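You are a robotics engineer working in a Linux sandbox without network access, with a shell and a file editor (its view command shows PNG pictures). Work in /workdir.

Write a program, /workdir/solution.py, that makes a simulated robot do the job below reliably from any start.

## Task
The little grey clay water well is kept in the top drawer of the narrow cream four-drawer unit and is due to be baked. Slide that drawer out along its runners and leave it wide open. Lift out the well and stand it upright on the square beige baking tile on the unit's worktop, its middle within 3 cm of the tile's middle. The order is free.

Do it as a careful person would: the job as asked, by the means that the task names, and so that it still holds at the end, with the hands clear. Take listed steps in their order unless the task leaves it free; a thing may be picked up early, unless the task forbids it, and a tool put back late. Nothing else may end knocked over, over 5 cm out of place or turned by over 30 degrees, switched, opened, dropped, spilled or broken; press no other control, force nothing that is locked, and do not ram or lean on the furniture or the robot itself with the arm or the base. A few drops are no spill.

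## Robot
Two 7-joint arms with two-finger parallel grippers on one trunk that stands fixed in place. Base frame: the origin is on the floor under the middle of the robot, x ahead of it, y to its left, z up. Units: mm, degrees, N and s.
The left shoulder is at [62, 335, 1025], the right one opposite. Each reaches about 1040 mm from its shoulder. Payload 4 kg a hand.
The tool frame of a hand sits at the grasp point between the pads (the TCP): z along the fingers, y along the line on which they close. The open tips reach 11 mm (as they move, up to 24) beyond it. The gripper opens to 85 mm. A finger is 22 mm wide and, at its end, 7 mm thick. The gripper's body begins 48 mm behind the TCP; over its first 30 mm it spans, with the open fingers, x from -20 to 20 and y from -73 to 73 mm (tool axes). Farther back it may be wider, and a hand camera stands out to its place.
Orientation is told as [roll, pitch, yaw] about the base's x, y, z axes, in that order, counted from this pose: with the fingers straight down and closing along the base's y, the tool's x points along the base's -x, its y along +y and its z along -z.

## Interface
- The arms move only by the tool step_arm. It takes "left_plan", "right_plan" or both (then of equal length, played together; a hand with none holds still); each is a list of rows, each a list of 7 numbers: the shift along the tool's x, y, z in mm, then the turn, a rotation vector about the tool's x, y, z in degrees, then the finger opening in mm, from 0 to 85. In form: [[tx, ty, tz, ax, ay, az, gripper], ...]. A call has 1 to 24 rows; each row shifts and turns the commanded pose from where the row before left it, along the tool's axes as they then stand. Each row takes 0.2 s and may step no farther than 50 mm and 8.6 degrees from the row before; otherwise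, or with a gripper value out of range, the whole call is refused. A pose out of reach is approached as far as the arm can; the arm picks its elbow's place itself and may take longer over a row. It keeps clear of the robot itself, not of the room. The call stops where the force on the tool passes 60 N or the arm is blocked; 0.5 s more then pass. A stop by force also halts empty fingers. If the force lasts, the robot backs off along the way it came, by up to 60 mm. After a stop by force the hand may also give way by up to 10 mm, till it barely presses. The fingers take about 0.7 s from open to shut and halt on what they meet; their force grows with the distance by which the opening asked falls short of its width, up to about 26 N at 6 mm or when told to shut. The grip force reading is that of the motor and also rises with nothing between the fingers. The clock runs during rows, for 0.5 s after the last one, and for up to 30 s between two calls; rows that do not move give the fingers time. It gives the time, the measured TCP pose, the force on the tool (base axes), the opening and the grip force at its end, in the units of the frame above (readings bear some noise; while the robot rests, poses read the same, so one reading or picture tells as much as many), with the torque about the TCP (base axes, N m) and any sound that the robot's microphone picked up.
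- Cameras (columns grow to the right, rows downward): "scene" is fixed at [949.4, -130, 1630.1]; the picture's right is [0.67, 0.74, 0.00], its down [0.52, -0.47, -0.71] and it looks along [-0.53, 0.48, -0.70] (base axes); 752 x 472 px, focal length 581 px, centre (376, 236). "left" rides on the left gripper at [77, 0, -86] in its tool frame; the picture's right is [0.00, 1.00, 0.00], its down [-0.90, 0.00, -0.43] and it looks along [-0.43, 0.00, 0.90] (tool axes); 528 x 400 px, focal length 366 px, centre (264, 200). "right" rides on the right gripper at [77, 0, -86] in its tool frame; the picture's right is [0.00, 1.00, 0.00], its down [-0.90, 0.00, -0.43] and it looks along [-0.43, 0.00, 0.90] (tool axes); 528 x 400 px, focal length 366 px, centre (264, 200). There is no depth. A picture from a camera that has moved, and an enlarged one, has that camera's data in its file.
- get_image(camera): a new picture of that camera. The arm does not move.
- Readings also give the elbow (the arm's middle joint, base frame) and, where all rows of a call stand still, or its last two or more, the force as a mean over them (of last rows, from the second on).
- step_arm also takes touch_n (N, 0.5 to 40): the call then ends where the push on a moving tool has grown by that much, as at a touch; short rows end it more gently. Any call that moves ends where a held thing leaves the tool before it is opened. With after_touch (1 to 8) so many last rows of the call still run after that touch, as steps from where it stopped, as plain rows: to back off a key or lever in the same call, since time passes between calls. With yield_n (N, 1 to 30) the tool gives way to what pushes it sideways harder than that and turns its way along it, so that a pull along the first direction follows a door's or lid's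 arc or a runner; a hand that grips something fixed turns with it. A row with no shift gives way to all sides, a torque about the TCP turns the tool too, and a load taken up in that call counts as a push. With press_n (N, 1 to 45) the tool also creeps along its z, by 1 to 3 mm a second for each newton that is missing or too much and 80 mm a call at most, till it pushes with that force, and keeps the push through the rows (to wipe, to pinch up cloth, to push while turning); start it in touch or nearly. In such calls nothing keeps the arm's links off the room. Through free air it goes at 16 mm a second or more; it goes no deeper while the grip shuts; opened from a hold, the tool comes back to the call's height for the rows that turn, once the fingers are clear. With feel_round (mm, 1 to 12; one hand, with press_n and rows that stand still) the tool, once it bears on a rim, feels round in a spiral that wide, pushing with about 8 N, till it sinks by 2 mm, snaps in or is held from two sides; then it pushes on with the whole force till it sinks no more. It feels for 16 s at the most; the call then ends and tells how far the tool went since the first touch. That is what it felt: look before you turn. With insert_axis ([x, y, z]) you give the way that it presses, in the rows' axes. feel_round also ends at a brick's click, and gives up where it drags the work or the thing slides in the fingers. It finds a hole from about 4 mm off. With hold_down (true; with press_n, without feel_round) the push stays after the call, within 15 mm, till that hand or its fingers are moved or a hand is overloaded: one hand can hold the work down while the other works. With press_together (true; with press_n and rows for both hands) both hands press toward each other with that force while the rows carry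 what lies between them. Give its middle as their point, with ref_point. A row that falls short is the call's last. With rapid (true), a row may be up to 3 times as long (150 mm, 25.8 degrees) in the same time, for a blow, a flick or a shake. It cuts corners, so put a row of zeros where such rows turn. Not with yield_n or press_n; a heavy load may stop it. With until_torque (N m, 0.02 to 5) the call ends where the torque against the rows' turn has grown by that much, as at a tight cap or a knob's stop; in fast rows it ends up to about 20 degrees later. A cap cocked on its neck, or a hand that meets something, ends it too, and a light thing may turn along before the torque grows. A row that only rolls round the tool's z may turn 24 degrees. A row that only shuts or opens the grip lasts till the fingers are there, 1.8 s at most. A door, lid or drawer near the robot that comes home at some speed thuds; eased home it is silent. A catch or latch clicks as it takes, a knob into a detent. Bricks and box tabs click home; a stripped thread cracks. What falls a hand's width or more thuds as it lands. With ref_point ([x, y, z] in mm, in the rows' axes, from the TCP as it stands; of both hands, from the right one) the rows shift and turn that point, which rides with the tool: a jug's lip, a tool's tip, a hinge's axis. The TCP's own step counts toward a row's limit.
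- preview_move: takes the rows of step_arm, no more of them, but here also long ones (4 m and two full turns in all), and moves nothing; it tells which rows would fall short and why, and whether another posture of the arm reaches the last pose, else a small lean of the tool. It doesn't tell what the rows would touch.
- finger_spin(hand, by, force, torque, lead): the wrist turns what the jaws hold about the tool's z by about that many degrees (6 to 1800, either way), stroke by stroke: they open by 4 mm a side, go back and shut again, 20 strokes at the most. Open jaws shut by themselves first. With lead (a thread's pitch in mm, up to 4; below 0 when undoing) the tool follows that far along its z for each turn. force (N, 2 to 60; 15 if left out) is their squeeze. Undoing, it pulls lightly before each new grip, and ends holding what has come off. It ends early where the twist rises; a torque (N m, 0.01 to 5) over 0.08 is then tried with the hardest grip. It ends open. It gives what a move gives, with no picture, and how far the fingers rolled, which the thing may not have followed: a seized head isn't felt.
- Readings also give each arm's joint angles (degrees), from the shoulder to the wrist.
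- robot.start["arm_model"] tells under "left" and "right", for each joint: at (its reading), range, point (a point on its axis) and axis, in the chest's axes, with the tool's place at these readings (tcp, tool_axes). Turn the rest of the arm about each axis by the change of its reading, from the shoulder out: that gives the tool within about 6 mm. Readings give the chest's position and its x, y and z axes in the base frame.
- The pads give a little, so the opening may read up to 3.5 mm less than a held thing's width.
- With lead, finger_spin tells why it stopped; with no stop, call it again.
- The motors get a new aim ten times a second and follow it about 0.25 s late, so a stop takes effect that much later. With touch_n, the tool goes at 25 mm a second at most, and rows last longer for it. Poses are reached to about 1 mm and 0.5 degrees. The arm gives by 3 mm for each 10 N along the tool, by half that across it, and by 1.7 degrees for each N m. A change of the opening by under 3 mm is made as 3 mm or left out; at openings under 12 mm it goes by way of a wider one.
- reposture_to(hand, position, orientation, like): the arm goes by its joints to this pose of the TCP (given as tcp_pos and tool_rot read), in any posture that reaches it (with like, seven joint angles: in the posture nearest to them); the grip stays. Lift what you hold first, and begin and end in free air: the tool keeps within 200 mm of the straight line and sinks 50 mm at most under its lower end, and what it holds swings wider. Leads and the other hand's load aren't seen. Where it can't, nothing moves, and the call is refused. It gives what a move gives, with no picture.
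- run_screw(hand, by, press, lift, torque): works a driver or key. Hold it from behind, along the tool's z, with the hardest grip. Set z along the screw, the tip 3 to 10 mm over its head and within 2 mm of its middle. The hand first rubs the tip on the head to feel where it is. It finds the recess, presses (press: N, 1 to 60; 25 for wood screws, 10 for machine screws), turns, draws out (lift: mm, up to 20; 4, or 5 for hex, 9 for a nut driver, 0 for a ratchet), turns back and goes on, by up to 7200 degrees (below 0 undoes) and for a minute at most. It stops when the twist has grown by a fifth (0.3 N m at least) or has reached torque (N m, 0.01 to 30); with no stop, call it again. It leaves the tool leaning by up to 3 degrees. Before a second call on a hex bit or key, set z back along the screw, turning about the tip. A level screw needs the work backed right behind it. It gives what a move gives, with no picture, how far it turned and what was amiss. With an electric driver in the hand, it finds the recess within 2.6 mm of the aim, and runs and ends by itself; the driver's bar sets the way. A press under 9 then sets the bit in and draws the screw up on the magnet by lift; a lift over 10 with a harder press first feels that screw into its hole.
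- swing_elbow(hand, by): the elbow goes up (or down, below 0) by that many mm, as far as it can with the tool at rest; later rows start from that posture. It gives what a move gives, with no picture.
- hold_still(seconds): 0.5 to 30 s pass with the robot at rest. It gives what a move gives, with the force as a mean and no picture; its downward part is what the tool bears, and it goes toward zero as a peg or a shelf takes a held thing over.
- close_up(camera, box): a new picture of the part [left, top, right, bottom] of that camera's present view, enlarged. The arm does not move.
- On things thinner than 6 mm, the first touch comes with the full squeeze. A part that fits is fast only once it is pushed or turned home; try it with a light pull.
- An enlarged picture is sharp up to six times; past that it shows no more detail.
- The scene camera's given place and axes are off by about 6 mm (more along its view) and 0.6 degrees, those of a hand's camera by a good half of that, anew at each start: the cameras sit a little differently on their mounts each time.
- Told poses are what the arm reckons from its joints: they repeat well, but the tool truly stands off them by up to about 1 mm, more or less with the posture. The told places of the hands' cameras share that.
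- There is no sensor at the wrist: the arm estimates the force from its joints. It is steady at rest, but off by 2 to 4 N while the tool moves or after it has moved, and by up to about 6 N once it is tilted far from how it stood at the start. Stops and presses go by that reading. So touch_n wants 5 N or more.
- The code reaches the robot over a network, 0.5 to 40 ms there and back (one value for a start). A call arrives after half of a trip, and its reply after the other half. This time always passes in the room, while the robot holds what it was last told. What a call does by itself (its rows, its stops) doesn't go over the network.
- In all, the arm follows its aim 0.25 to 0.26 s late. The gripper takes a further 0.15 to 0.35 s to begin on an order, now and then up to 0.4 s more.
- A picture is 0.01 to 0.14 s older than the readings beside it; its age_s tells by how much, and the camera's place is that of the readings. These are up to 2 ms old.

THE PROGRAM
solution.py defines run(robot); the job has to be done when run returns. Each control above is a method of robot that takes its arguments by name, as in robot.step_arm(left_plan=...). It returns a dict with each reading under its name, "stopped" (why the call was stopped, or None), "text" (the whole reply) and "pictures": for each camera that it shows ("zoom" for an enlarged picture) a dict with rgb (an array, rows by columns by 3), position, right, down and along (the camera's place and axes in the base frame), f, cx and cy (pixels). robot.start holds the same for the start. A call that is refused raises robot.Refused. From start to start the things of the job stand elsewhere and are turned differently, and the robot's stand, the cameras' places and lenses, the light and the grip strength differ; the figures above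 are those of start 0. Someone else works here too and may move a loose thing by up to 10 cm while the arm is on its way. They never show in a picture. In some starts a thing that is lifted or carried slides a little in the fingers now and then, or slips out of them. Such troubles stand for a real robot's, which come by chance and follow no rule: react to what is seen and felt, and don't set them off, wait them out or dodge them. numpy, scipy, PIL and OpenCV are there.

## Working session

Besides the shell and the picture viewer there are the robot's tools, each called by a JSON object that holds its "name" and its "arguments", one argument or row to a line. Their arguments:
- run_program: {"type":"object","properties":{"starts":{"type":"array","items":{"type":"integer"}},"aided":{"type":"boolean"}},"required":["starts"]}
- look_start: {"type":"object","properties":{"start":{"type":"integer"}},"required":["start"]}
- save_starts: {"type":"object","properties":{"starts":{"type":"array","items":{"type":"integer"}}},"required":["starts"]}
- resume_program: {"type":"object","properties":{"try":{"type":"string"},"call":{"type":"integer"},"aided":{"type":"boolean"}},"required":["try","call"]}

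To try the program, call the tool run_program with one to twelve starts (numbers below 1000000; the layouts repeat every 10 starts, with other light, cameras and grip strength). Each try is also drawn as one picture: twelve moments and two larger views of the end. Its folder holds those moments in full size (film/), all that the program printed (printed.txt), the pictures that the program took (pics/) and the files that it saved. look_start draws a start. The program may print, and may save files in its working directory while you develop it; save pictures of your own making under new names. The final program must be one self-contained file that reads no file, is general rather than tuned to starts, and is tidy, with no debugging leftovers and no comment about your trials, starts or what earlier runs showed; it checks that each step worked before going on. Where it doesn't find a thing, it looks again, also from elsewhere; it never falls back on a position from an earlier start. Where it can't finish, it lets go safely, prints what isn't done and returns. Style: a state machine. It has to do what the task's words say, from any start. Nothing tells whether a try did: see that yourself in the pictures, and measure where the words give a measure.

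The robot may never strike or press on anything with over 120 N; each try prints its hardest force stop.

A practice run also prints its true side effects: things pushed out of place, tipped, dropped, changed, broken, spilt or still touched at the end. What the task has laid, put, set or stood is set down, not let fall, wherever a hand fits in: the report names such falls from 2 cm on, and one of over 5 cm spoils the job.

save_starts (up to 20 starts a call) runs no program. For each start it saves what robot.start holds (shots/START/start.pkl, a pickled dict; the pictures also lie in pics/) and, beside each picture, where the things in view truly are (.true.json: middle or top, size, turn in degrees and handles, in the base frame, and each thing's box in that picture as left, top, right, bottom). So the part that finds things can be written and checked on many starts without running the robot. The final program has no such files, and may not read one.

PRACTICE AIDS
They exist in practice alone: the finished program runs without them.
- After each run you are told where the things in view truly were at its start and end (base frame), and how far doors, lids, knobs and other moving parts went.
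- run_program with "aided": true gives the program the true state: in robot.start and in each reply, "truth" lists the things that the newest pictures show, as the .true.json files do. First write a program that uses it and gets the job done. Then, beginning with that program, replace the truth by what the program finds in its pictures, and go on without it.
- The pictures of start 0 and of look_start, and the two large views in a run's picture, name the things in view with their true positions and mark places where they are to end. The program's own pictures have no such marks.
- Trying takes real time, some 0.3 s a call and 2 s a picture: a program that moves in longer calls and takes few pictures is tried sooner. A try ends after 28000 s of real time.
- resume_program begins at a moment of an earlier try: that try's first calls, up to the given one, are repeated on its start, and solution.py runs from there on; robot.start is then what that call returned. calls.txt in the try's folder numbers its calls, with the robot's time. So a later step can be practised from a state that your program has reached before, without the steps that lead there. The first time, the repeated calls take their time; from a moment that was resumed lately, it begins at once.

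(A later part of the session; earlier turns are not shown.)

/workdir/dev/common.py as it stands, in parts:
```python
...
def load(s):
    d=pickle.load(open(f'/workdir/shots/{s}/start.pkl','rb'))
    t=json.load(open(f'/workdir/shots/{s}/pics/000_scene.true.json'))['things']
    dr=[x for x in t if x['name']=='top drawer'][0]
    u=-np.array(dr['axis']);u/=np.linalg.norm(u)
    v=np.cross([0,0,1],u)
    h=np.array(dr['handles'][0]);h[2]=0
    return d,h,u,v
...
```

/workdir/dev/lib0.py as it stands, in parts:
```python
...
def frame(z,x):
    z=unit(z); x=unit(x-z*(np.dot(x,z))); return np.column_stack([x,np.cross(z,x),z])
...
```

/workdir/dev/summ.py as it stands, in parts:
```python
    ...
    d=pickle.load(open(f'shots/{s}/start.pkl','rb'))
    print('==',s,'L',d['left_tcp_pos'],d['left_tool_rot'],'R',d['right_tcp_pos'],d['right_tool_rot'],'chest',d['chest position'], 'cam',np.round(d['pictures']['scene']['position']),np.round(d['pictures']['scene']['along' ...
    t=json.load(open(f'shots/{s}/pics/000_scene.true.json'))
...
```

View /workdir/dev/r1.png

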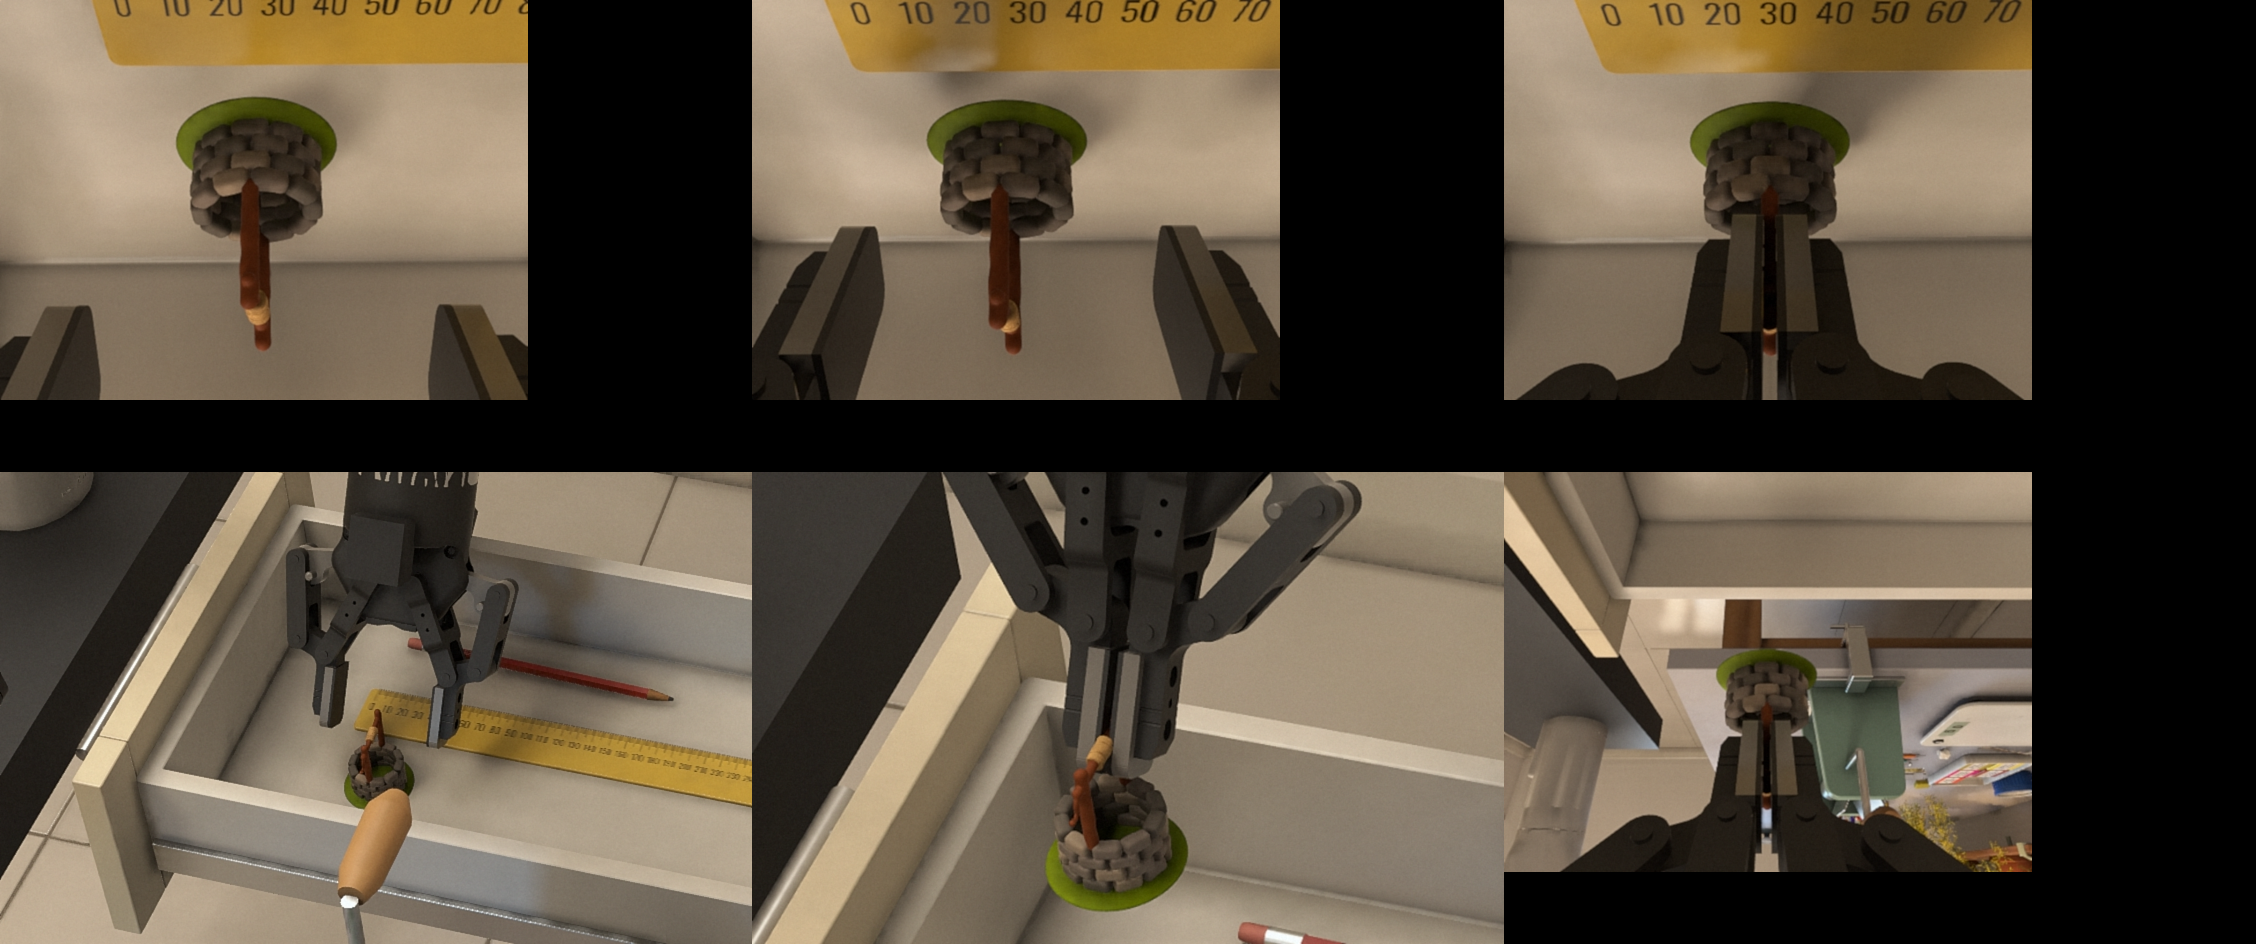

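View /workdir/dev/r2.png

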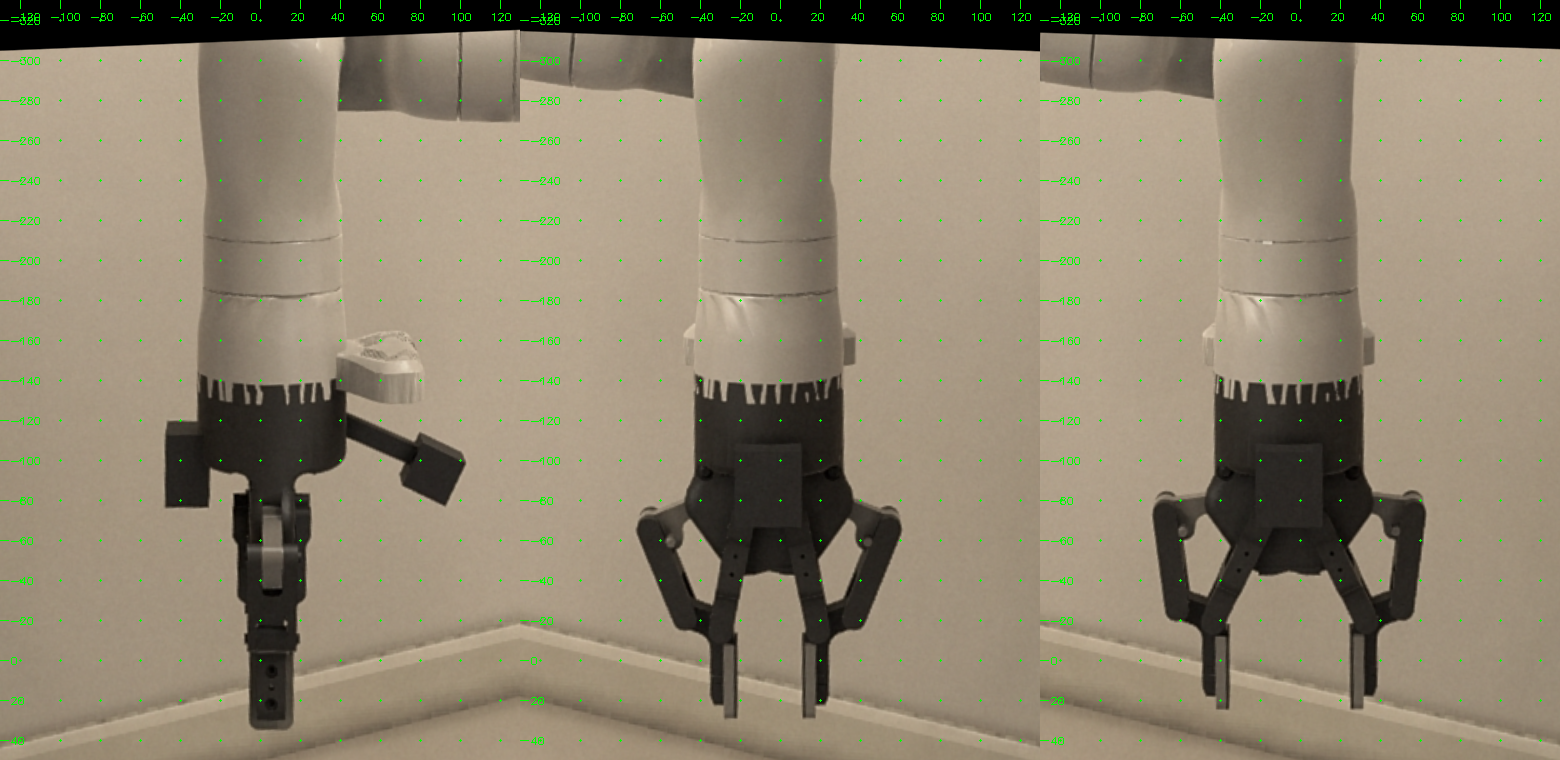

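```bash
cd /workdir/dev; cat > p10_geom.py <<'E'


# ---------------------------------------------------------------- geometry

UP = np.array([0.0, 0.0, 1.0])
FINGERS_DOWN = np.diag([-1.0, 1.0, -1.0])
HANDS = ("left", "right")


def unit(v):
    v = np.asarray(v, float)
    return v / np.maximum(np.linalg.norm(v, axis=-1, keepdims=True), 1e-9)


def turn(axis, degrees):
    return Rotation.from_rotvec(unit(axis) * degrees, degrees=True).as_matrix()


def heading(degrees):
    return np.array([np.cos(np.radians(degrees)), np.sin(np.radians(degrees)), 0.0])


def bearing(v):
    return float(np.degrees(np.arctan2(v[1], v[0])))


def angle_between(a, b):
    return float(np.degrees(np.arccos(np.clip(unit(a) @ unit(b), -1.0, 1.0))))


def axes_from(z, x):
    """Right-handed axes (as columns) with this z, and x as near to the given one as it can be."""
    z = unit(z)
    x = unit(x - z * (x @ z))
    return np.column_stack([x, np.cross(z, x), z])


def leaning(tilt, towards):
    """Tool axes for fingers that point `tilt` degrees off straight down, with the camera on top."""
    return turn(UP, towards) @ turn([0, 1, 0], -tilt) @ np.diag([1.0, -1.0, -1.0])


def rotation_error(now, goal):
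    return Rotation.from_matrix(goal @ np.swapaxes(now, -1, -2)).as_rotvec()


def between(start, end, step, swing):
    """Poses on the straight way from start (left out) to end, at most step mm and swing degrees apart."""
    (p0, r0), (p1, r1) = start, end
    spin = rotation_error(r0, r1)
    count = max(1, int(np.ceil(max(np.linalg.norm(p1 - p0) / step, np.degrees(np.linalg.norm(spin)) / swing))))
    return [(p0 + (p1 - p0) * k / count, Rotation.from_rotvec(spin * k / count).as_matrix() @ r0)
            for k in range(1, count + 1)]


def along_way(start, way, step, swing):
    poses = []
    for end in way:
        poses += between(start, end, step, swing)
        start = end
    return poses


def box_distance(points, boxes):
    """Signed distance of each point from the nearest box; boxes are rows of low and high corners."""
    nearest = np.full(points.shape[:-1], np.inf)
    for low, high in boxes:
        outside = np.maximum(low - points, points - high)
        distance = np.linalg.norm(np.maximum(outside, 0), axis=-1) + np.minimum(outside.max(-1), 0)
        nearest = np.minimum(nearest, distance)
    return nearest


# ---------------------------------------------------------------- the arms

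def tool_spheres(opening):
    """The gripper and its cameras as spheres (x, y, z, radius) in the tool frame."""
    half = opening / 2
    tip = 24.0 - 13.0 * (opening / 85.0) ** 3
    spheres = [(0, 0, z, 39) for z in (-118, -145, -175, -205, -235, -265)]
    spheres += [(80, 0, -103, 24), (52, 0, -120, 12)]
    for side in (-1, 1):
        spheres += [(x, side * (half + 6), tip - back, 6.5) for x in (-5, 5) for back in (6, 17, 29)]
        spheres += [(0, side * ((half + 14) * (1 - k) + 53 * k), (tip - 52) * (1 - k) - 78 * k, 18)
                    for k in (0, 1 / 3, 2 / 3, 1)]
        spheres += [(0, side * 18, -74, 24), (-40, side * 6, -97, 16), (-40, side * 6, -117, 16),
                    (54, side * 22, -155, 25)]
    return np.array(spheres, float)


class Arm:
    """Kinematics of one arm. Joint angles are in degrees; all methods take batches."""

    def __init__(self, start, hand):
        model = start["arm_model"][hand]
        chest, axes = np.array(start["chest position"]), np.array(start["chest axes"])
        self.at = np.array(model["at"], float)
        self.low, self.high = np.array(model["range"], float).T
        self.points = chest + np.array(model["point"]) @ axes
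        self.axes = unit(np.array(model["axis"]) @ axes)
        self.tcp = chest + np.array(model["tcp"]) @ axes
        self.tool = (np.array(model["tool_axes"]) @ axes).T
        self.shoulder = np.array([*self.points[0, :2], self.points[1, 2]])
        self.upper, self.fore, self.wrist = (np.linalg.norm(b - a) for a, b in (
            (self.points[1], self.points[3]), (self.points[3], self.points[5]), (self.points[5], self.tcp)))
        _, straight_axes, _, straight_tool = self.chain(np.zeros((1, 7)))
        self.signs = np.sign(straight_axes[0].sum(axis=1))
        self.straight_tool = straight_tool[0]

    def chain(self, q):
        """Joint points, joint axes, TCP and tool axes."""
        rot, shift = np.tile(np.eye(3), (len(q), 1, 1)), np.zeros((len(q), 3))
        points, axes = [], []
        for j in range(7):
            points.append(rot @ self.points[j] + shift)
            axes.append(rot @ self.axes[j])
            rot = rot @ Rotation.from_rotvec(np.radians(q[:, j:j + 1] - self.at[j]) * self.axes[j]).as_matrix()
            shift = points[-1] - rot @ self.points[j]
        return np.stack(points, 1), np.stack(axes, 1), rot @ self.tcp + shift, rot @ self.tool

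    def pose(self, q):
        _, _, tcp, tool = self.chain(q[None])
        return tcp[0], tool[0]

    def settle(self, q, position, rotation, rounds=4):
        """The postures nearest to q that reach the pose, and how far each still misses it."""
        for done in range(rounds + 1):
            points, axes, tcp, tool = self.chain(q)
            error = np.hstack([position - tcp, 300 * rotation_error(tool, rotation)])
            if done == rounds:
                return q, np.linalg.norm(error, axis=1)
            jacobian = np.concatenate([np.cross(axes, tcp[:, None] - points), 300 * axes], axis=2)
            gram = np.swapaxes(jacobian, 1, 2) @ jacobian + 25 * np.eye(6)
            step = np.degrees(jacobian @ np.linalg.solve(gram, error[..., None]))[..., 0]
            q = np.clip(q + np.clip(step, -20, 20), self.low, self.high)

    def postures(self, position, rotation):
        """Postures that reach the pose, with the elbow anywhere from straight up to level."""
        reach = position - self.wrist * rotation[:, 2] - self.shoulder
        span = np.linalg.norm(reach)
        if not 250 < span < self.upper + self.fore - ARM_SLACK:
            return np.zeros((0, 7))
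        out = (span ** 2 + self.upper ** 2 - self.fore ** 2) / (2 * span)
        ring = axes_from(reach, UP) @ [[1, 0], [0, 1], [0, 0]]
        swivel = np.radians(np.arange(-90, 91, 15))
        elbow = out * reach / span + np.sqrt(self.upper ** 2 - out ** 2) * (
            np.column_stack([np.cos(swivel), np.sin(swivel)]) @ ring.T)
        upper, fore = unit(elbow), unit(reach - elbow)
        hinge = unit(np.cross(upper, fore))
        first = self._zyz(np.stack([np.cross(hinge, upper), hinge, upper], axis=2))
        forearm = np.stack([np.cross(hinge, fore), hinge, fore], axis=2)
        last = self._zyz(np.swapaxes(forearm, 1, 2) @ rotation @ self.straight_tool.T)
        bend = np.degrees(np.arccos(np.clip((upper * fore).sum(1, keepdims=True), -1, 1)))
        q = np.vstack([np.hstack([first, bend, wrist]) for wrist in (last, last * [1, -1, 1] + [180, 0, 180])])
        q, miss = self.settle((q * self.signs + 180) % 360 - 180, position, rotation)
        return q[(miss < 2) & (self.joint_room(q) > 3)]

    @staticmethod
    def _zyz(m):
        return np.degrees(np.column_stack([np.arctan2(m[:, 1, 2], m[:, 0, 2]), np.arccos(np.clip(m[:, 2, 2], -1, 1)),
                                           np.arctan2(m[:, 2, 1], -m[:, 2, 0])]))

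    def follow(self, q, poses):
        """Postures (pose, start, joint) while the tool runs through the poses, and how far each pose is missed."""
        trail, misses = [], []
        for position, rotation in poses:
            q, miss = self.settle(q, position, rotation, rounds=3)
            trail.append(q)
            misses.append(miss)
        return np.array(trail), np.array(misses)

    def joint_room(self, q):
        return np.minimum(q - self.low, self.high - q).min(axis=-1)

    def link_spheres(self, points, axes):
        """Centres and radii of spheres that cover the upper arm, the elbow, the forearm and the wrist."""
        shoulder, elbow, wrist = points[:, 1], points[:, 3], points[:, 5]
        centres = [shoulder + (elbow - shoulder) * k for k in (0.3, 0.47, 0.64, 0.82)]
        centres += [elbow + (wrist - elbow) * k for k in (0.2, 0.4, 0.6, 0.8)]
        centres += [elbow + axes[:, 3] * side for side in (-35, 35)] + [wrist + axes[:, 5] * side for side in (-30, 30)]
        return np.stack(centres, 1), np.array([55.0] * 4 + [50.0] * 4 + [55.0] * 2 + [45.0] * 2)
E
cat > p00_head.py <<'E'
import cv2
import numpy as np
from scipy.spatial.transform import Rotation
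ARM_SLACK = 4
E
cat > t1.py <<'E'
import pickle,time
exec(open('p00_head.py').read()+open('p10_geom.py').read())
np.set_printoptions(precision=1,suppress=True,linewidth=200)
st=pickle.load(open('../shots/5/start.pkl','rb'))
import re
rot=lambda r:Rotation.from_euler('xyz',r,degrees=True).as_matrix()@FINGERS_DOWN
arms={h:Arm(st,h) for h in HANDS}
print(arms['left'].signs,arms['right'].signs,arms['left'].upper,arms['left'].fore,arms['left'].wrist)
prev={h:(np.array(st[h+'_tcp_pos']),rot(st[h+'_tool_rot']),np.array(st[h+'_joint angles'])) for h in HANDS}
for f in ['../runs/002_start5/printed.txt','../runs/004_start5/printed.txt']:
  for l in open(f):
    m=re.search(r'(left|right) t \S+ (\[.*?\]) (\[.*?\]).* q (\[.*?\])',l)
    if not m: continue
    h=m[1];p=np.array(eval(m[2]));R=rot(eval(m[3]));q=np.array(eval(m[4]));a=arms[h]
    p0,R0,q0=prev[h]
    tr,ms=a.follow(q0[None],between((p0,R0),(p,R),20,5))
    if np.linalg.norm(p-p0)>20: print(h,'fkerr',a.pose(q)[0]-p,'pred-true',tr[-1,0]-q,'true',q)
    prev[h]=(p,R,q)
t=time.time();Q=arms['left'].postures(np.array([900,200,900.]),leaning(40,-10));print(time.time()-t);print(Q)
print(arms['right'].postures(np.array([700,-100,900.]),leaning(40,10)))
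E
python3 t1.py
```

```text
[-1.  1.  1.  1.  1.  1.  1.] [ 1.  1. -1.  1. -1.  1. -1.] 420.7973157016462 314.42215876459665 309.50040387697396
left fkerr [-0.1 -0.1  0.2] pred-true [ 0.6  0.   0.6  0.1 -0.  -0.1  0.1] true [  17.1    5.2   57.2   84.1   -4.4   93.1 -140.2]
right fkerr [ 0.5 -0.3 -0.3] pred-true [  6.3 -12.9  62.4   0.7 -52.7 -13.5  -0.7] true [ 32.8  59.7 -94.4  31.9  76.  117.6 175.7]
right fkerr [ 0.5 -0.4  0.8] pred-true [-0.8  1.9 -3.1  0.   2.5  2.3  1.1] true [ 39.5  71.7 -62.   82.3 115.9  93.3 148. ]
right fkerr [-0.5  0.4  0.1] pred-true [-0.1  0.1 -0.2  0.   0.2  0.1  0.2] true [ 36.2  78.8 -57.7  71.8 121.7  82.6 153.6]
right fkerr [-0.2 -0.5  0.1] pred-true [-0.1  0.2 -0.4 -0.1  0.4  0.2  0.2] true [ 35.   83.1 -55.4  63.6 123.9  75.7 157.3]
right fkerr [ 0.  -0.3  0.5] pred-true [ 0.   0.1 -0.1 -0.2 -0.   0.   0.1] true [ 37.1  81.9 -56.4  73.5 124.3  83.4 149. ]
right fkerr [-0.2 -0.3 -0.1] pred-true [-0.1  0.2 -0.5 -0.1  0.3  0.3  0.2] true [ 38.1  80.2 -59.6  77.5 118.4  86.1 148.1]
right fkerr [-0.2 -0.  -0.5] pred-true [ 0.  -0.1  0.1  0.1 -0.  -0.1 -0. ] true [ 39.7  78.7 -65.1  83.1 111.1  89.7 145.1]
right fkerr [-0.4  0.2  0.3] pred-true [ 0.2 -0.6  0.9 -0.1 -0.7 -0.8 -0.1] true [ 42.2  78.6 -70.9  86.7 104.9  93.3 141.5]
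right fkerr [0.5 0.  0.7] pred-true [ 0.   0.   0.1 -0.  -0.1 -0.1  0.1] true [ 46.9  78.7 -74.3  89.3  99.9  96.2 135.1]
right fkerr [-0.8  0.  -0.1] pred-true [-0.1  0.1 -0.2 -0.   0.2  0.2  0.1] true [ 52.7  78.9 -75.   90.5  97.3  98.6 128.8]
right fkerr [-0.3 -0.1 -0.1] pred-true [-0.1  0.4 -0.6 -0.   0.5  0.6  0.1] true [ 55.6  78.6 -74.6  90.7  95.9  99.1 125.8]
right fkerr [ 0.  -0.2  0.3] pred-true [ -1.2   7.9 -13.6  -0.1  10.1  10.3  -2.6] true [ 53.7  49.5 -73.3  76.1  72.7 102.  150.1]
right fkerr [-0.5 -0.   0.3] pred-true [-0.7 -0.5  0.6 -0.  -0.3 -0.8 -0.3] true [ -23.    50.8 -129.2   92.8   46.5  117.7  175.3]
left fkerr [-0.4  0.3  0.1] pred-true [ -5.1  -3.9 -11.8  -0.3   5.6  -2.3   0.2] true [  65.2   25.6   72.6   79.8  -24.2   91.9 -175.2]
left fkerr [-0.6  0.9 -0.4] pred-true [-0.8 -1.1 -2.8 -0.1  1.8 -1.1 -1.4] true [  49.2   42.    66.5   75.   -38.    86.3 -167. ]
left fkerr [-0.2  0.2 -0.1] pred-true [-1.3 -2.6 -4.2 -0.1  2.9 -2.1 -3.3] true [  75.7   32.6   80.1  108.6  -34.6   69.2 -163.4]
left fkerr [-0.2 -0.4 -0.3] pred-true [-1.  -2.2 -4.  -0.   2.5 -2.5  0.5] true [  58.2   32.4   82.2   86.5  -53.9   90.3 -175.5]
left fkerr [-0.3 -0.2  0.3] pred-true [ 3.6  1.8  5.4  0.1 -1.   3.8  1.1] true [ 19.4  40.4  37.2 131.3 -74.2  60.6 -11.6]
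left fkerr [-0.2  0.2  0.1] pred-true [-0.5 -0.2 -0.8 -0.1  0.1 -0.5 -0.1] true [ 21.9  45.   34.9 131.9 -81.9  59.   -7.9]
left fkerr [-0.6 -0.3 -0.1] pred-true [ 0.1 -0.   0.2 -0.1  0.1  0.  -0.1] true [ 24.1  41.7  35.  131.9 -80.   58.9 -12.5]
left fkerr [-0.5 -0.4 -0.4] pred-true [-0.1 -0.1 -0.2 -0.1  0.1 -0.1 -0.2] true [ 34.6  17.4  44.5 124.  -54.   64.  -47.1]
0.0020399093627929688
[[ -12.4   82.   -93.1   51.1  106.3   62.8  -32.9]
 [ -12.4   76.5  -79.2   51.1   93.8   55.5  -34. ]
 [ -10.9   71.1  -64.9   51.2   80.3   48.2  -33.3]
 [  -8.1   66.3  -49.9   51.4   64.9   41.2  -29.9]
 [  -3.8   62.2  -34.1   51.7   46.4   35.1  -23. ]
 [   1.8   59.4  -17.4   52.1   23.8   30.8  -11.7]
 [   8.3   58.    -0.1   52.6   -2.1   29.4    3.1]
 [  15.    58.3   17.3   53.1  -27.5   31.4   17.7]
 [  21.1   60.4   34.2   53.6  -49.3   36.2   28.4]
 [  26.2   63.9   50.4   53.9  -66.9   42.8   34.7]
 [  29.9   68.6   65.7   54.2  -81.6   50.3   37.4]
 [  32.1   74.1   80.3   54.3  -94.5   58.1   37.5]
 [  32.7   79.9   94.3   54.4 -106.5   65.8   35.6]
 [ -12.4   82.   -93.1   51.2  -73.7  -62.8  147. ]
 [ -12.4   76.5  -79.2   51.2  -86.1  -55.5  145.8]
 [ -10.9   71.1  -64.9   51.3  -99.6  -48.2  146.6]
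 [  -8.    66.3  -49.9   51.5 -115.1  -41.2  149.9]
 [  -3.7   62.2  -34.    51.8 -133.6  -35.1  156.9]
 [   1.9   59.4  -17.3   52.1 -156.2  -30.8  168.2]
 [  15.    58.4   17.4   53.   152.5  -31.4 -162.4]
 [  21.2   60.4   34.3   53.5  130.8  -36.2 -151.7]
 [  26.3   63.9   50.5   53.8  113.1  -42.8 -145.4]
 [  29.9   68.6   65.8   54.    98.4  -50.3 -142.7]
 [  32.1   74.1   80.3   54.2   85.5  -58.1 -142.6]
 [  32.7   79.9   94.4   54.2   73.5  -65.8 -144.5]]
[[  65.2   78.7   99.5   97.7 -106.1   69.3   47.7]
 [  65.4   69.1   87.9   97.7  -99.8   56.9   51.4]
 [  63.4   59.7   75.3   97.6  -93.3   44.2   53.7]
 [  58.7   51.1   60.9   97.5  -85.5   31.4   53.9]
 [  50.5   44.    43.8   97.2  -73.    18.9   48.7]
 [  38.4   39.3   23.1   96.7  -34.1    8.4   17. ]
 [  23.5   38.1   -0.2   95.9   52.9   11.1  -62.8]
 [   9.2   40.7  -23.    95.3   78.4   22.6  -80.8]
 [  -2.    46.3  -43.    94.9   89.5   35.1  -83.7]
 [  -9.3   54.   -59.4   94.6   97.3   47.6  -82.8]
 [ -13.2   62.7  -73.2   94.4  104.2   59.8  -80.3]
 [ -14.7   71.8  -85.5   94.4  111.    71.7  -76.5]
 [ -14.1   81.   -97.    94.4  118.3   83.1  -71.6]
 [  65.2   78.7   99.5   97.6   74.   -69.3 -132.4]
 [  65.4   69.1   87.9   97.6   80.3  -56.9 -128.8]
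 [  63.5   59.7   75.3   97.5   86.8  -44.2 -126.5]
 [  58.7   51.1   61.    97.4   94.6  -31.5 -126.3]
 [  50.6   44.    44.    97.1  107.1  -19.1 -131.5]
 [  38.5   39.3   23.3   96.6  145.9   -8.4 -163.1]
 [  23.6   38.1   -0.    96.  -127.   -11.   117. ]
 [   9.2   40.6  -22.9   95.4 -101.4  -22.5   99. ]
 [  -2.    46.3  -42.9   95.   -90.3  -35.1   96.1]
 [  -9.3   54.   -59.4   94.7  -82.5  -47.6   97. ]
 [ -13.2   62.7  -73.2   94.6  -75.7  -59.8   99.6]
 [ -14.7   71.8  -85.5   94.5  -68.9  -71.7  103.3]
 [ -14.1   81.   -97.    94.5  -61.7  -83.1  108.3]]
```

```bash
cd /workdir/dev; cat > p00_head.py <<'E'
"""Open the top drawer of the four-drawer unit and stand the clay well on the baking tile.

The job runs as a state machine (class Job). Places are measured in the pictures at every start;
only the sizes of the furniture, the well, the tile and the robot are given here.
Units are mm, degrees and N. The unit's frame has its origin on the floor under the shut handle of
the top drawer, its first axis into the unit, its second to the left and its third up.
"""
from dataclasses import dataclass

import cv2
import numpy as np
from scipy.spatial.transform import Rotation

# The unit, in its own frame.
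WORKTOP_Z, WORKTOP_UNDER_Z, WORKTOP_FRONT, WORKTOP_BACK = 870.0, 832.0, 12.0, 585.0
HALF_WIDTH = 150.0
HANDLE_Z, HANDLE_LENGTH, HANDLE_THICKNESS = 761.0, 160.0, 12.0
DRAWER_FACE, DRAWER_INSIDE, DRAWER_HALF_WIDTH = 40.0, 68.0, 104.0
DRAWER_FLOOR_Z, DRAWER_RIM_Z, DRAWER_TRAVEL = 728.0, 812.0, 445.0
LOW_THINGS_Z = 888.0  # the top of what lies flat on the worktop
TILE_SIDE, TILE_Z = 150.0, 876.0

# The well, from the middle of its underside.
DISC_RADIUS, RING_RADIUS, RING_HEIGHT, BORE_RADIUS = 21.0, 16.0, 22.5, 11.5
POST_OFFSET, POST_HEIGHT, BAR_HEIGHT, CRANK_REACH = 14.3, 50.0, 47.0, 24.0
LYING_TILT = 103.0  # on its side it rests on the rims of disc and ring

# The hands.
ARM_SLACK = 3.0  # of the full stretch, left unused
HANDLE_TILT, HANDLE_OPENING, HANDLE_DEPTH = 52.0, 38.0, 7.0
WELL_OPENING, RELEASE_OPENING = 60.0, 54.0
TIP_REACH, PAD_HALF_WIDTH, PAD_GAP = 23.3, 11.0, 5.0
LEAST_MARGIN, AMPLE_MARGIN = 3.0, 14.0
E
cat > p20_plan.py <<'E'


# ---------------------------------------------------------------- what the arms keep clear of

def boxes(*spans):
    """Boxes from (x from, x to, y from, y to, z from, z to)."""
    return np.array(spans, float).reshape(-1, 3, 2).transpose(0, 2, 1)


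BODY = boxes((-90, 166, -465, 465, 0, 741), (-80, -20, -30, 30, 740, 1500), (-90, 95, -115, 115, 1470, 1650),
             (10, 110, 280, 380, 740, 900), (10, 110, -380, -280, 740, 900))


class Room:
    """The unit's place in the base frame, how far its drawer is out, and the space that is taken."""

    def __init__(self, origin, yaw):
        self.origin, self.yaw, self.pulled = np.array([origin[0], origin[1], 0.0]), yaw, 0.0

    @property
    def inward(self):
        return heading(self.yaw)

    @property
    def left(self):
        return heading(self.yaw + 90)

    def to_base(self, local):
        return self.origin + np.asarray(local, float) @ turn(UP, self.yaw).T

    def to_unit(self, points):
        return (np.asarray(points, float) - self.origin) @ turn(UP, self.yaw)

    def handle(self, pulled):
        return self.to_base([-pulled, 0, HANDLE_Z])

    def obstacles(self, with_drawer):
        spans = [(WORKTOP_FRONT, 700, -HALF_WIDTH, 900, WORKTOP_UNDER_Z, WORKTOP_Z),
                 (DRAWER_FACE, 700, -HALF_WIDTH, 900, 0, WORKTOP_Z),
                 (-8, 700, 170, 900, 0, 800),  # the next cupboard's handle
                 (145, 700, 155, 900, 0, 1160), (115, 700, 162, 900, 940, 1090),  # the oven and its dials
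                 (90, 700, 230, 900, 0, 1160),  # its door
                 (WORKTOP_BACK, 900, -1500, 1500, 0, 2500), (380, 900, -1500, 1500, 1380, 2500),  # wall and shelf
                 (-900, 900, 780, 1500, 0, 2500),
                 (-430, 700, -1500, -280, 0, 920), (-290, -110, -1500, -180, 840, 955)]  # the side table, its crank
        if with_drawer:
            face, inside = DRAWER_FACE - self.pulled, DRAWER_INSIDE - self.pulled
            spans += [(face - 48, face, -HANDLE_LENGTH / 2, HANDLE_LENGTH / 2, 0, HANDLE_Z + 6),
                      (face, face + 18, -HALF_WIDTH, HALF_WIDTH, 0, WORKTOP_UNDER_Z),
                      (face, inside, -125, 125, 0, DRAWER_RIM_Z), (face, 100, -125, 125, 0, DRAWER_FLOOR_Z),
                      (face, 100, DRAWER_HALF_WIDTH, 125, 0, DRAWER_RIM_Z),
                      (face, 100, -125, -DRAWER_HALF_WIDTH, 0, DRAWER_RIM_Z)]
        return boxes(*spans)

    def tool_clearance(self, tcp, tool, opening, with_drawer=True):
        """Least gap between the gripper and the room or the robot's body, for each pose.

        The fingers are meant to work just over floors and tops, so they count as somewhat higher.
        """
        spheres = tool_spheres(opening)
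        finger = spheres[:, 3] < 10
        centres = tcp[:, None] + spheres[:, :3] @ np.swapaxes(tool, 1, 2)
        local = self.to_unit(centres) + np.outer(finger, UP * 10)
        gap = np.minimum(box_distance(local, self.obstacles(with_drawer)), box_distance(centres, BODY))
        low_things = boxes((50, WORKTOP_BACK, -100, 100, 0, LOW_THINGS_Z - 4))
        gap[:, ~finger] = np.minimum(gap[:, ~finger], box_distance(local[:, ~finger], low_things))
        return (gap - spheres[:, 3]).min(axis=1)

    def drawer_limit(self):
        """How far the drawer can come out before its front would near the robot's body."""
        pulls = np.arange(0, DRAWER_TRAVEL + 1)
        corners = self.to_base([[(DRAWER_FACE - pull, side, 735) for side in (-HALF_WIDTH, HALF_WIDTH)]
                                for pull in pulls])
        return float(pulls[box_distance(corners, BODY).min(axis=1) > 10].max(initial=0))


# ---------------------------------------------------------------- planning

@dataclass
class Well:
    """The well's pose: the middle of its underside, and axes with x towards the crank and z up through it."""
    base: np.ndarray
    axes: np.ndarray
    floor: float  # height of what it stands or lies on
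    fit: float = 0.0

    @property
    def upright(self):
        return self.axes[2, 2] > 0.9


@dataclass
class Grasp:
    """A hold on the stone ring; tilt is the angle between the fingers and the well's axis."""
    position: np.ndarray
    rotation: np.ndarray
    tilt: float
    skew: float  # how far the windlass is turned out of the plane between the pads
    base_in_tool: np.ndarray
    up_in_tool: np.ndarray
    margin: float = 0.0

    def standing(self, spot, towards, lean=0.0):
        """The tool pose that stands the held well on the spot, leaning by so much, the fingers pointing towards."""
        side = 1.0 if self.up_in_tool[0] >= 0 else -1.0
        tilt = np.degrees(np.arctan2(abs(self.up_in_tool[0]), -self.up_in_tool[2]))
        rotation = leaning(tilt - lean, towards) @ np.diag([side, side, 1.0])
        rim = DISC_RADIUS * np.sin(np.radians(abs(lean)))
        return spot + UP * rim - rotation @ self.base_in_tool, rotation


@dataclass
class Transfer:
    """One pick and one set-down."""
    hand: str
    grasp: Grasp
    posture: np.ndarray  # over the well, before the hand goes down
    spot: np.ndarray
    towards: float
    lean: float
    margin: float
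    final: bool = False


HOVER = 70.0  # the hand's height over its grasp, for the last look


def ring_grasp(well, tilt, forward, side):
    """The grasp whose fingers point `tilt` degrees off the well's axis towards `forward`, camera on that side."""
    up = well.axes[:, 2]
    sine, cosine = np.sin(np.radians(tilt)), np.cos(np.radians(tilt))
    rotation = axes_from(forward * sine - up * cosine, side * (forward * cosine + up * sine))
    tip = well.base + forward * min(tilt / 3.5, 10.0) + up * (PAD_GAP + PAD_HALF_WIDTH * sine)
    if not well.upright:
        tip = tip + UP * max(0.0, well.floor + 3.5 + PAD_HALF_WIDTH * abs(rotation[2, 0]) - tip[2])
    position = tip - TIP_REACH * rotation[:, 2]
    skew = abs(90 - angle_between(well.axes[:, 0], rotation[:, 1]))
    return Grasp(position, rotation, tilt, skew, (well.base - position) @ rotation, up @ rotation)


def spares_windlass(well, grasp):
    """Whether the shut fingers stay off the crank and the ends of the bar."""
    ends = well.base + np.array([[CRANK_REACH, 0, BAR_HEIGHT - 4], [-CRANK_REACH, 0, BAR_HEIGHT - 4]]) @ well.axes.T
    x, y, _ = ((ends - grasp.position) @ grasp.rotation).T
    return bool(np.all((np.abs(y) < RING_RADIUS - 3) | (np.abs(x) > PAD_HALF_WIDTH + 5)))


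def candidate_grasps(well, room):
    if well.upright:
        ways = [(tilt, heading(bearing(well.axes[:, 0]) + around))
                for tilt in (1, 10, 18, 26, 32, 38, 44, 50, 55, 60, 64, 68) for around in range(0, 360, 15)]
    else:
        down = axes_from(well.axes[:, 2], -UP)[:, 0]
        ways = [(tilt, down) for tilt in range(60, 121, 6)]
    grasps = [ring_grasp(well, tilt, forward, side) for tilt, forward in ways for side in (1, -1)]
    grasps = [grasp for grasp in grasps if spares_windlass(well, grasp)]
    positions, rotations = np.array([g.position for g in grasps]), np.array([g.rotation for g in grasps])
    margins = np.min([room.tool_clearance(positions + UP * rise, rotations, WELL_OPENING)
                      for rise in range(0, 151, 25)], axis=0)
    for grasp, margin in zip(grasps, margins):
        grasp.margin = min(margin, AMPLE_MARGIN)
    return [grasp for grasp in grasps if grasp.margin >= LEAST_MARGIN]


def handle_pose(room, pulled, side, last_tilt, back=0.0):
    """The hand on the handle. It rolls up round the bar as the drawer nears the robot."""
    tilt = np.interp(pulled, [90, 330], [HANDLE_TILT, last_tilt])
    rotation = axes_from(leaning(tilt, room.yaw)[:, 2], side * room.left)
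    return room.handle(pulled) - (HANDLE_DEPTH + back) * rotation[:, 2], rotation


def leave_handle(position, rotation):
    clear = position - 28 * rotation[:, 2]
    return [(clear, rotation), (clear + UP * 50 - 12 * rotation[:, 2], rotation)]


def carry_way(room, start, end, base_in_tool):
    """Straight up, level and low across the worktop, and straight down."""
    def raised(pose):
        return np.array([*pose[0][:2], LOW_THINGS_Z + 24 - (pose[1] @ base_in_tool)[2]]), pose[1]

    first, last = raised(start), raised(end)
    way = [first, last, end]
    if room.to_unit(first[0])[1] > 70 and room.to_unit(last[0])[0] > 150:  # round the oven's corner
        middle = room.to_base([130, 50, 0]) + UP * (first[0][2] + last[0][2]) / 2
        way.insert(1, (middle, between(first, last, 1e9, 1)[0][1]))
    return way


class Planner:
    """Chooses hands, postures and ways that keep clear of the room and of the robot itself."""

    def __init__(self, arms, room):
        self.arms, self.room = arms, room
        self.parked = {hand: self.rest_posture(hand) for hand in HANDS}

    def rest_posture(self, hand):
        arm = self.arms[hand]
        side = np.sign(arm.shoulder[1])
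        options = arm.postures(arm.shoulder + [300, side * 110, 190], leaning(0, 0))
        return options[np.argmax(arm.chain(options)[0][:, 3, 2] - np.abs(options[:, 4]))]

    def margin(self, hand, q, opening, other=None, with_drawer=True):
        """How comfortable each posture is: the least of its gaps and of its joints' room, in mm."""
        shape, q = q.shape[:-1], q.reshape(-1, 7)
        arm, other_hand = self.arms[hand], HANDS[hand == "left"]
        points, axes, tcp, tool = arm.chain(q)
        centres, radii = arm.link_spheres(points, axes)
        links = np.minimum(box_distance(self.room.to_unit(centres), self.room.obstacles(with_drawer)),
                           box_distance(centres, BODY[:3])) - radii
        mine, my_radii = arm.all_spheres(q, opening)
        theirs, their_radii = self.arms[other_hand].all_spheres(
            (self.parked[other_hand] if other is None else other)[None], 85)
        apart = np.linalg.norm(mine[:, :, None] - theirs[:, None], axis=-1) - my_radii[:, None] - their_radii
        own = np.linalg.norm(mine[:, len(radii):] - arm.shoulder, axis=-1) - my_radii[len(radii):] - 70
        return np.min([self.room.tool_clearance(tcp, tool, opening, with_drawer), (links.min(axis=1) - 6) / 2,
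                       (apart.min(axis=(1, 2)) - 6) / 2, own.min(axis=1) / 2, 0.7 * arm.joint_room(q)],
                      axis=0).reshape(shape)

    def glide_margins(self, hand, q, start, way, opening, **options):
        """Margins (pose, start posture) on a straight way of the tool, and the postures on it."""
        trail, misses = self.arms[hand].follow(q, [start] + along_way(start, way, 25, 7))
        return np.where(misses < 3, self.margin(hand, trail, opening, **options), -100), trail

    def awkwardness(self, hand, q, now):
        """Small for postures with a high elbow that are near to the present one."""
        return np.abs(q - now).sum(axis=-1) / 200 + (1400 - self.arms[hand].chain(q)[0][:, 3, 2]) / 80

    def route(self, hand, start, goal, opening, other):
        """Postures to go through, joint by joint, from start to goal; None if no free way is found."""
        def free(a, b):
            count = int(np.abs(b - a).max() / 3) + 2
            share = np.linspace(0, 1, count)[:, None]
            q = a + (b - a) * share
            wanted = np.min([np.full(count, 12.0)] + [
                low - 1 + np.abs(q - end).max(axis=1) / 2 for end, low in zip((start, goal), ends)], axis=0)
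            return bool(np.all(self.margin(hand, q, opening, other) >= wanted))

        ends = self.margin(hand, np.array([start, goal]), opening, other)
        if free(start, goal):
            return [goal]
        arm, dice = self.arms[hand], np.random.default_rng(0)
        vias = start + (goal - start) * dice.uniform(size=(400, 1)) + dice.normal(size=(400, 7)) * dice.uniform(
            5, 45, size=(400, 1))
        vias = np.vstack([np.clip(vias, arm.low + 10, arm.high - 10), self.parked[hand]])
        vias = vias[self.margin(hand, vias, opening, other) > 15]
        vias = vias[np.argsort(np.linalg.norm(vias - start, axis=1) + np.linalg.norm(vias - goal, axis=1))]
        from_start, to_goal = [], []
        for via in vias[:120]:
            out, back = free(start, via), free(via, goal)
            if out and back:
                return [via, goal]
            from_start += [via] * out
            to_goal += [via] * back
        for a in from_start[:8]:
            for b in to_goal[:8]:
                if free(a, b):
                    return [a, b, goal]
        return None

    def pull(self, joints):
        """The hand, camera side, last tilt and posture that draw the drawer out farthest, and how far that is."""
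        room, best = self.room, None
        pulls = np.append(np.arange(room.pulled, room.drawer_limit(), 12.0), room.drawer_limit())
        for hand in HANDS:
            for side in (1, -1):
                for last_tilt in (34, 26):
                    poses = [handle_pose(room, pull, side, last_tilt) for pull in pulls]
                    ready = handle_pose(room, room.pulled, side, last_tilt, back=130)
                    q = self.arms[hand].postures(*ready)
                    if len(q) == 0:
                        continue
                    way_in, trail = self.glide_margins(hand, q, ready, poses[:1], HANDLE_OPENING, with_drawer=False)
                    trail, misses = self.arms[hand].follow(trail[-1], poses)
                    margins = np.where(misses < 3, self.margin(hand, trail, 20, with_drawer=False), -100)
                    margins = np.minimum.accumulate(np.minimum(margins, way_in.min(axis=0)), axis=0)
                    for index in np.flatnonzero(margins[0] >= LEAST_MARGIN):
                        last = np.flatnonzero(margins[:, index] >= LEAST_MARGIN)[-1]
                        usual = min(margins[max(last - 2, 0), index], AMPLE_MARGIN)
                        value = pulls[last] / 4 + usual - self.awkwardness(hand, q[index:index + 1], joints[hand])[0]
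                        if best is None or value > best[0]:
                            best = (value, hand, side, last_tilt, q[index], pulls[last])
        return best and best[1:]

    def set_down(self, hand, grasp, spot, lean):
        """The two most comfortable directions from which that hand can stand the well on the spot."""
        arm, found = self.arms[hand], []
        for offset in (0, -6, 6, -12, 12, -20, 20, -30, 30, -45, 45):
            towards = bearing(spot - arm.shoulder) + offset
            q = arm.postures(*grasp.standing(spot, towards, lean))
            if len(q):
                margin = min(self.margin(hand, q, RELEASE_OPENING).max(), AMPLE_MARGIN + 6)
                found.append((margin - abs(offset) / 30, towards))
        return [entry for entry in sorted(found, reverse=True)[:2] if entry[0] >= LEAST_MARGIN]

    def transfer(self, well, spots, joints, hands=HANDS, lean_allowed=0.0):
        """The best way to take the well and stand it on one of the spots, or None."""
        known, pairs = {}, []
        for grasp in candidate_grasps(well, self.room):
            lean = float(np.clip(grasp.tilt - 74, 0, lean_allowed))
            for hand in hands:
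                for index, spot in enumerate(spots):
                    key = (hand, index, grasp.tilt, grasp.up_in_tool[0] > 0)
                    if key not in known:
                        known[key] = self.set_down(hand, grasp, spot, lean)
                    pairs += [(min(margin, grasp.margin) - grasp.skew / 10 - lean / 4 - index, hand, grasp, spot,
                               towards, lean) for margin, towards in known[key]]
        best, tried = None, 0
        for promise, hand, grasp, spot, towards, lean in sorted(pairs, key=lambda pair: -pair[0]):
            if best and (tried > 14 or promise < best[0]) or tried > 80:
                break
            over, down = (grasp.position + UP * HOVER, grasp.rotation), (grasp.position, grasp.rotation)
            q = self.arms[hand].postures(*over)
            q = q[self.margin(hand, q, WELL_OPENING) >= LEAST_MARGIN] if len(q) else q
            if len(q) == 0:
                continue
            tried += 1
            way = [down] + carry_way(self.room, down, grasp.standing(spot, towards, lean), grasp.base_in_tool)
            margins = np.minimum(self.glide_margins(hand, q, over, way, RELEASE_OPENING)[0].min(axis=0), grasp.margin)
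            values = margins - grasp.skew / 10 - lean / 4 - self.awkwardness(hand, q, joints[hand]) / 2
            index = np.argmax(np.where(margins >= LEAST_MARGIN, values, -np.inf))
            if margins[index] >= LEAST_MARGIN and (best is None or values[index] > best[0]):
                best = (values[index], Transfer(hand, grasp, q[index], spot, towards, lean, margins[index]))
        return best and best[1]
E
cat >> p10_geom.py <<'E'

    def all_spheres(self, q, opening):
        """The link spheres, followed by a coarse cover of the gripper."""
        points, axes, tcp, tool = self.chain(q)
        centres, radii = self.link_spheres(points, axes)
        cover = np.array([(0, 0, 0, opening / 2 + 18), (0, 0, -65, 72), (35, 0, -130, 72), (0, 0, -225, 45)])
        hand = tcp[:, None] + cover[:, :3] @ np.swapaxes(tool, 1, 2)
        return np.concatenate([centres, hand], axis=1), np.concatenate([radii, cover[:, 3]])
E
cat > t2.py <<'E'
import pickle,time,sys
from common import load
exec(open('p00_head.py').read()+open('p10_geom.py').read()+open('p20_plan.py').read())
np.set_printoptions(precision=0,suppress=True,linewidth=200)
def show(tr,room):
    return None if tr is None else f"{tr.hand} tilt {tr.grasp.tilt} pick az {bearing(tr.grasp.rotation[:,2])-room.yaw:.0f} side {tr.grasp.up_in_tool[0]>0} skew {tr.grasp.skew:.0f} gm {tr.grasp.margin:.1f} to {room.to_unit(tr.spot)} az {tr.towards-room.yaw:.0f} lean {tr.lean} m {tr.margin:.1f} q {tr.posture}"
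if __name__=='__main__':
  for s in range(10):
    st,h,u,v=load(s)
    arms={k:Arm(st,k) for k in HANDS}; room=Room(h,bearing(u)); pl=Planner(arms,room)
    J={k:np.array(st[k+'_joint angles']) for k in HANDS}
    t=time.time(); p=pl.pull(J); print(s,'limit',room.drawer_limit(),'pull',p,round(time.time()-t,1))
    room.pulled=p[-1]
    well=Well(room.to_base([164-room.pulled,-33,728]),turn(UP,room.yaw-85),728)
    tile=room.to_base([335,35,876])
    t=time.time(); tr=pl.transfer(well,[tile],J); print('   direct',show(tr,room),round(time.time()-t,1))
    if tr is None or tr.margin<9:
        t=time.time(); tr=pl.transfer(well,[room.to_base([a,b,870]) for a,b in[(54,122),(62,200),(54,-112)]],J); print('   stage',show(tr,room),round(time.time()-t,1))
        _,R=tr.grasp.standing(tr.spot,tr.towards)
        w2=Well(tr.spot,R@tr.grasp.rotation.T@well.axes,870)
        t=time.time(); tr=pl.transfer(w2,[tile],J); print('   final',show(tr,room),round(time.time()-t,1))
  print(pl.parked)
E
python3 t2.py
```

```text
0 limit 416.0 pull ('left', -1, 34, array([ 48.,  41.,   0., 124.,  77.,  54., -72.]), np.float64(416.0)) 0.9
   direct left tilt 10 pick az 95 side True skew 0 gm 14.0 to [335.  35. 876.] az -14 lean 0.0 m 13.4 q [  78.   69.   89.  105.  -60.   88. -115.] 2.6
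1 limit 445.0 pull ('left', -1, 34, array([ 47.,  47.,   0., 105.,  68.,  58., -56.]), np.float64(445.0)) 1.0
   direct left tilt 26 pick az -100 side True skew 15 gm 14.0 to [335.  35. 876.] az -2 lean 0.0 m 14.0 q [ 81.  58.  80. 123. -95.  68. 101.] 2.7
2 limit 445.0 pull ('left', 1, 26, array([ 40.,  47., -21., 110., 107.,  55., 125.]), np.float64(445.0)) 1.0
   direct None 0.9
   stage left tilt 18 pick az -85 side True skew 0 gm 14.0 to [ 54. 122. 870.] az -19 lean 0.0 m 14.0 q [ 24.  36. -25. 109.   7.  23.  35.] 6.0
   final left tilt 60 pick az -19 side True skew 0 gm 14.0 to [335.  35. 876.] az -6 lean 0.0 m 14.0 q [  1.  36. -26. 111. -22. -27.  31.] 0.8
3 limit 445.0 pull ('left', -1, 34, array([ 32.,  42.,   0., 122.,  90.,  50., -70.]), np.float64(445.0)) 1.0
   direct left tilt 32 pick az -115 side True skew 30 gm 14.0 to [335.  35. 876.] az 7 lean 0.0 m 11.5 q [-18.  34. -27. 128. -63.  16. 127.] 2.3
4 limit 445.0 pull ('left', 1, 34, array([ 67.,  48.,  20., 104.,  51.,  50., 132.]), np.float64(445.0)) 1.0
   direct left tilt 18 pick az -85 side True skew 0 gm 14.0 to [335.  35. 876.] az 11 lean 0.0 m 14.0 q [ 46.  31.  -0. 115.   7.  16. -12.] 1.8
5 limit 445.0 pull ('right', -1, 34, array([ 64.,  56.,  -0.,  79.,  75.,  47., 150.]), np.float64(445.0)) 1.1
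   direct left tilt 44 pick az -85 side True skew 0 gm 4.8 to [335.  35. 876.] az -7 lean 0.0 m 4.8 q [-39.  47. -43. 133. -55.  17. 145.] 1.4
   stage left tilt 1 pick az 95 side True skew 0 gm 14.0 to [ 54. 122. 870.] az -32 lean 0.0 m 14.0 q [  30.   28.    0.  119.    1.   34. -126.] 5.4
   final left tilt 50 pick az -32 side True skew 0 gm 14.0 to [335.  35. 876.] az -1 lean 0.0 m 14.0 q [  4.  34.  26. 101. -88.  47. 112.] 1.1
6 limit 445.0 pull ('right', -1, 34, array([ 55.,  53., -19.,  94.,  91.,  59., 136.]), np.float64(420.0)) 1.0
   direct left tilt 44 pick az -115 side True skew 30 gm 13.2 to [335.  35. 876.] az 2 lean 0.0 m 13.2 q [-12.  44. -22. 118. -40.  44. 143.] 1.3
7 limit 445.0 pull ('right', -1, 34, array([ 47.,  56., -18.,  83.,  92.,  53., 146.]), np.float64(445.0)) 1.1
   direct None 0.6
   stage left tilt 10 pick az -85 side True skew 0 gm 14.0 to [ 54. 122. 870.] az -36 lean 0.0 m 14.0 q [ 45.  33.  27. 113. -39.  39.  94.] 5.2
   final left tilt 60 pick az -36 side True skew 0 gm 14.0 to [335.  35. 876.] az -3 lean 0.0 m 12.2 q [   4.   41.   23.   97. -103.   52.  124.] 0.9
8 limit 445.0 pull ('left', 1, 34, array([ 49.,  53., -19.,  93.,  95.,  56., 138.]), np.float64(445.0)) 1.1
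   direct right tilt 50 pick az -115 side True skew 30 gm 6.8 to [335.  35. 876.] az 15 lean 0.0 m 5.7 q [  53.   59.   18.   76.    6.   92. -154.] 0.8
   stage left tilt 26 pick az -85 side True skew 0 gm 14.0 to [ 54. 122. 870.] az -26 lean 0.0 m 14.0 q [ 33.  41. -23. 102.  -2.  17.  39.] 6.4
   final right tilt 55 pick az -26 side True skew 0 gm 14.0 to [335.  35. 876.] az 15 lean 0.0 m 14.0 q [  47.   52.   -0.   63.   62.   63. -103.] 1.5
9 limit 445.0 pull ('left', -1, 34, array([ 40.,  44.,   0., 114.,  78.,  53., -63.]), np.float64(445.0)) 1.0
   direct left tilt 26 pick az -100 side True skew 15 gm 14.0 to [335.  35. 876.] az 3 lean 0.0 m 11.2 q [  1.  32. -28. 127.  30.   2.   3.] 2.7
{'left': array([-20.,   2.,   0.,  73.,  -0., 105.,  20.]), 'right': array([-20.,   2.,   0.,  73.,  -0., 105.,  20.])}
```

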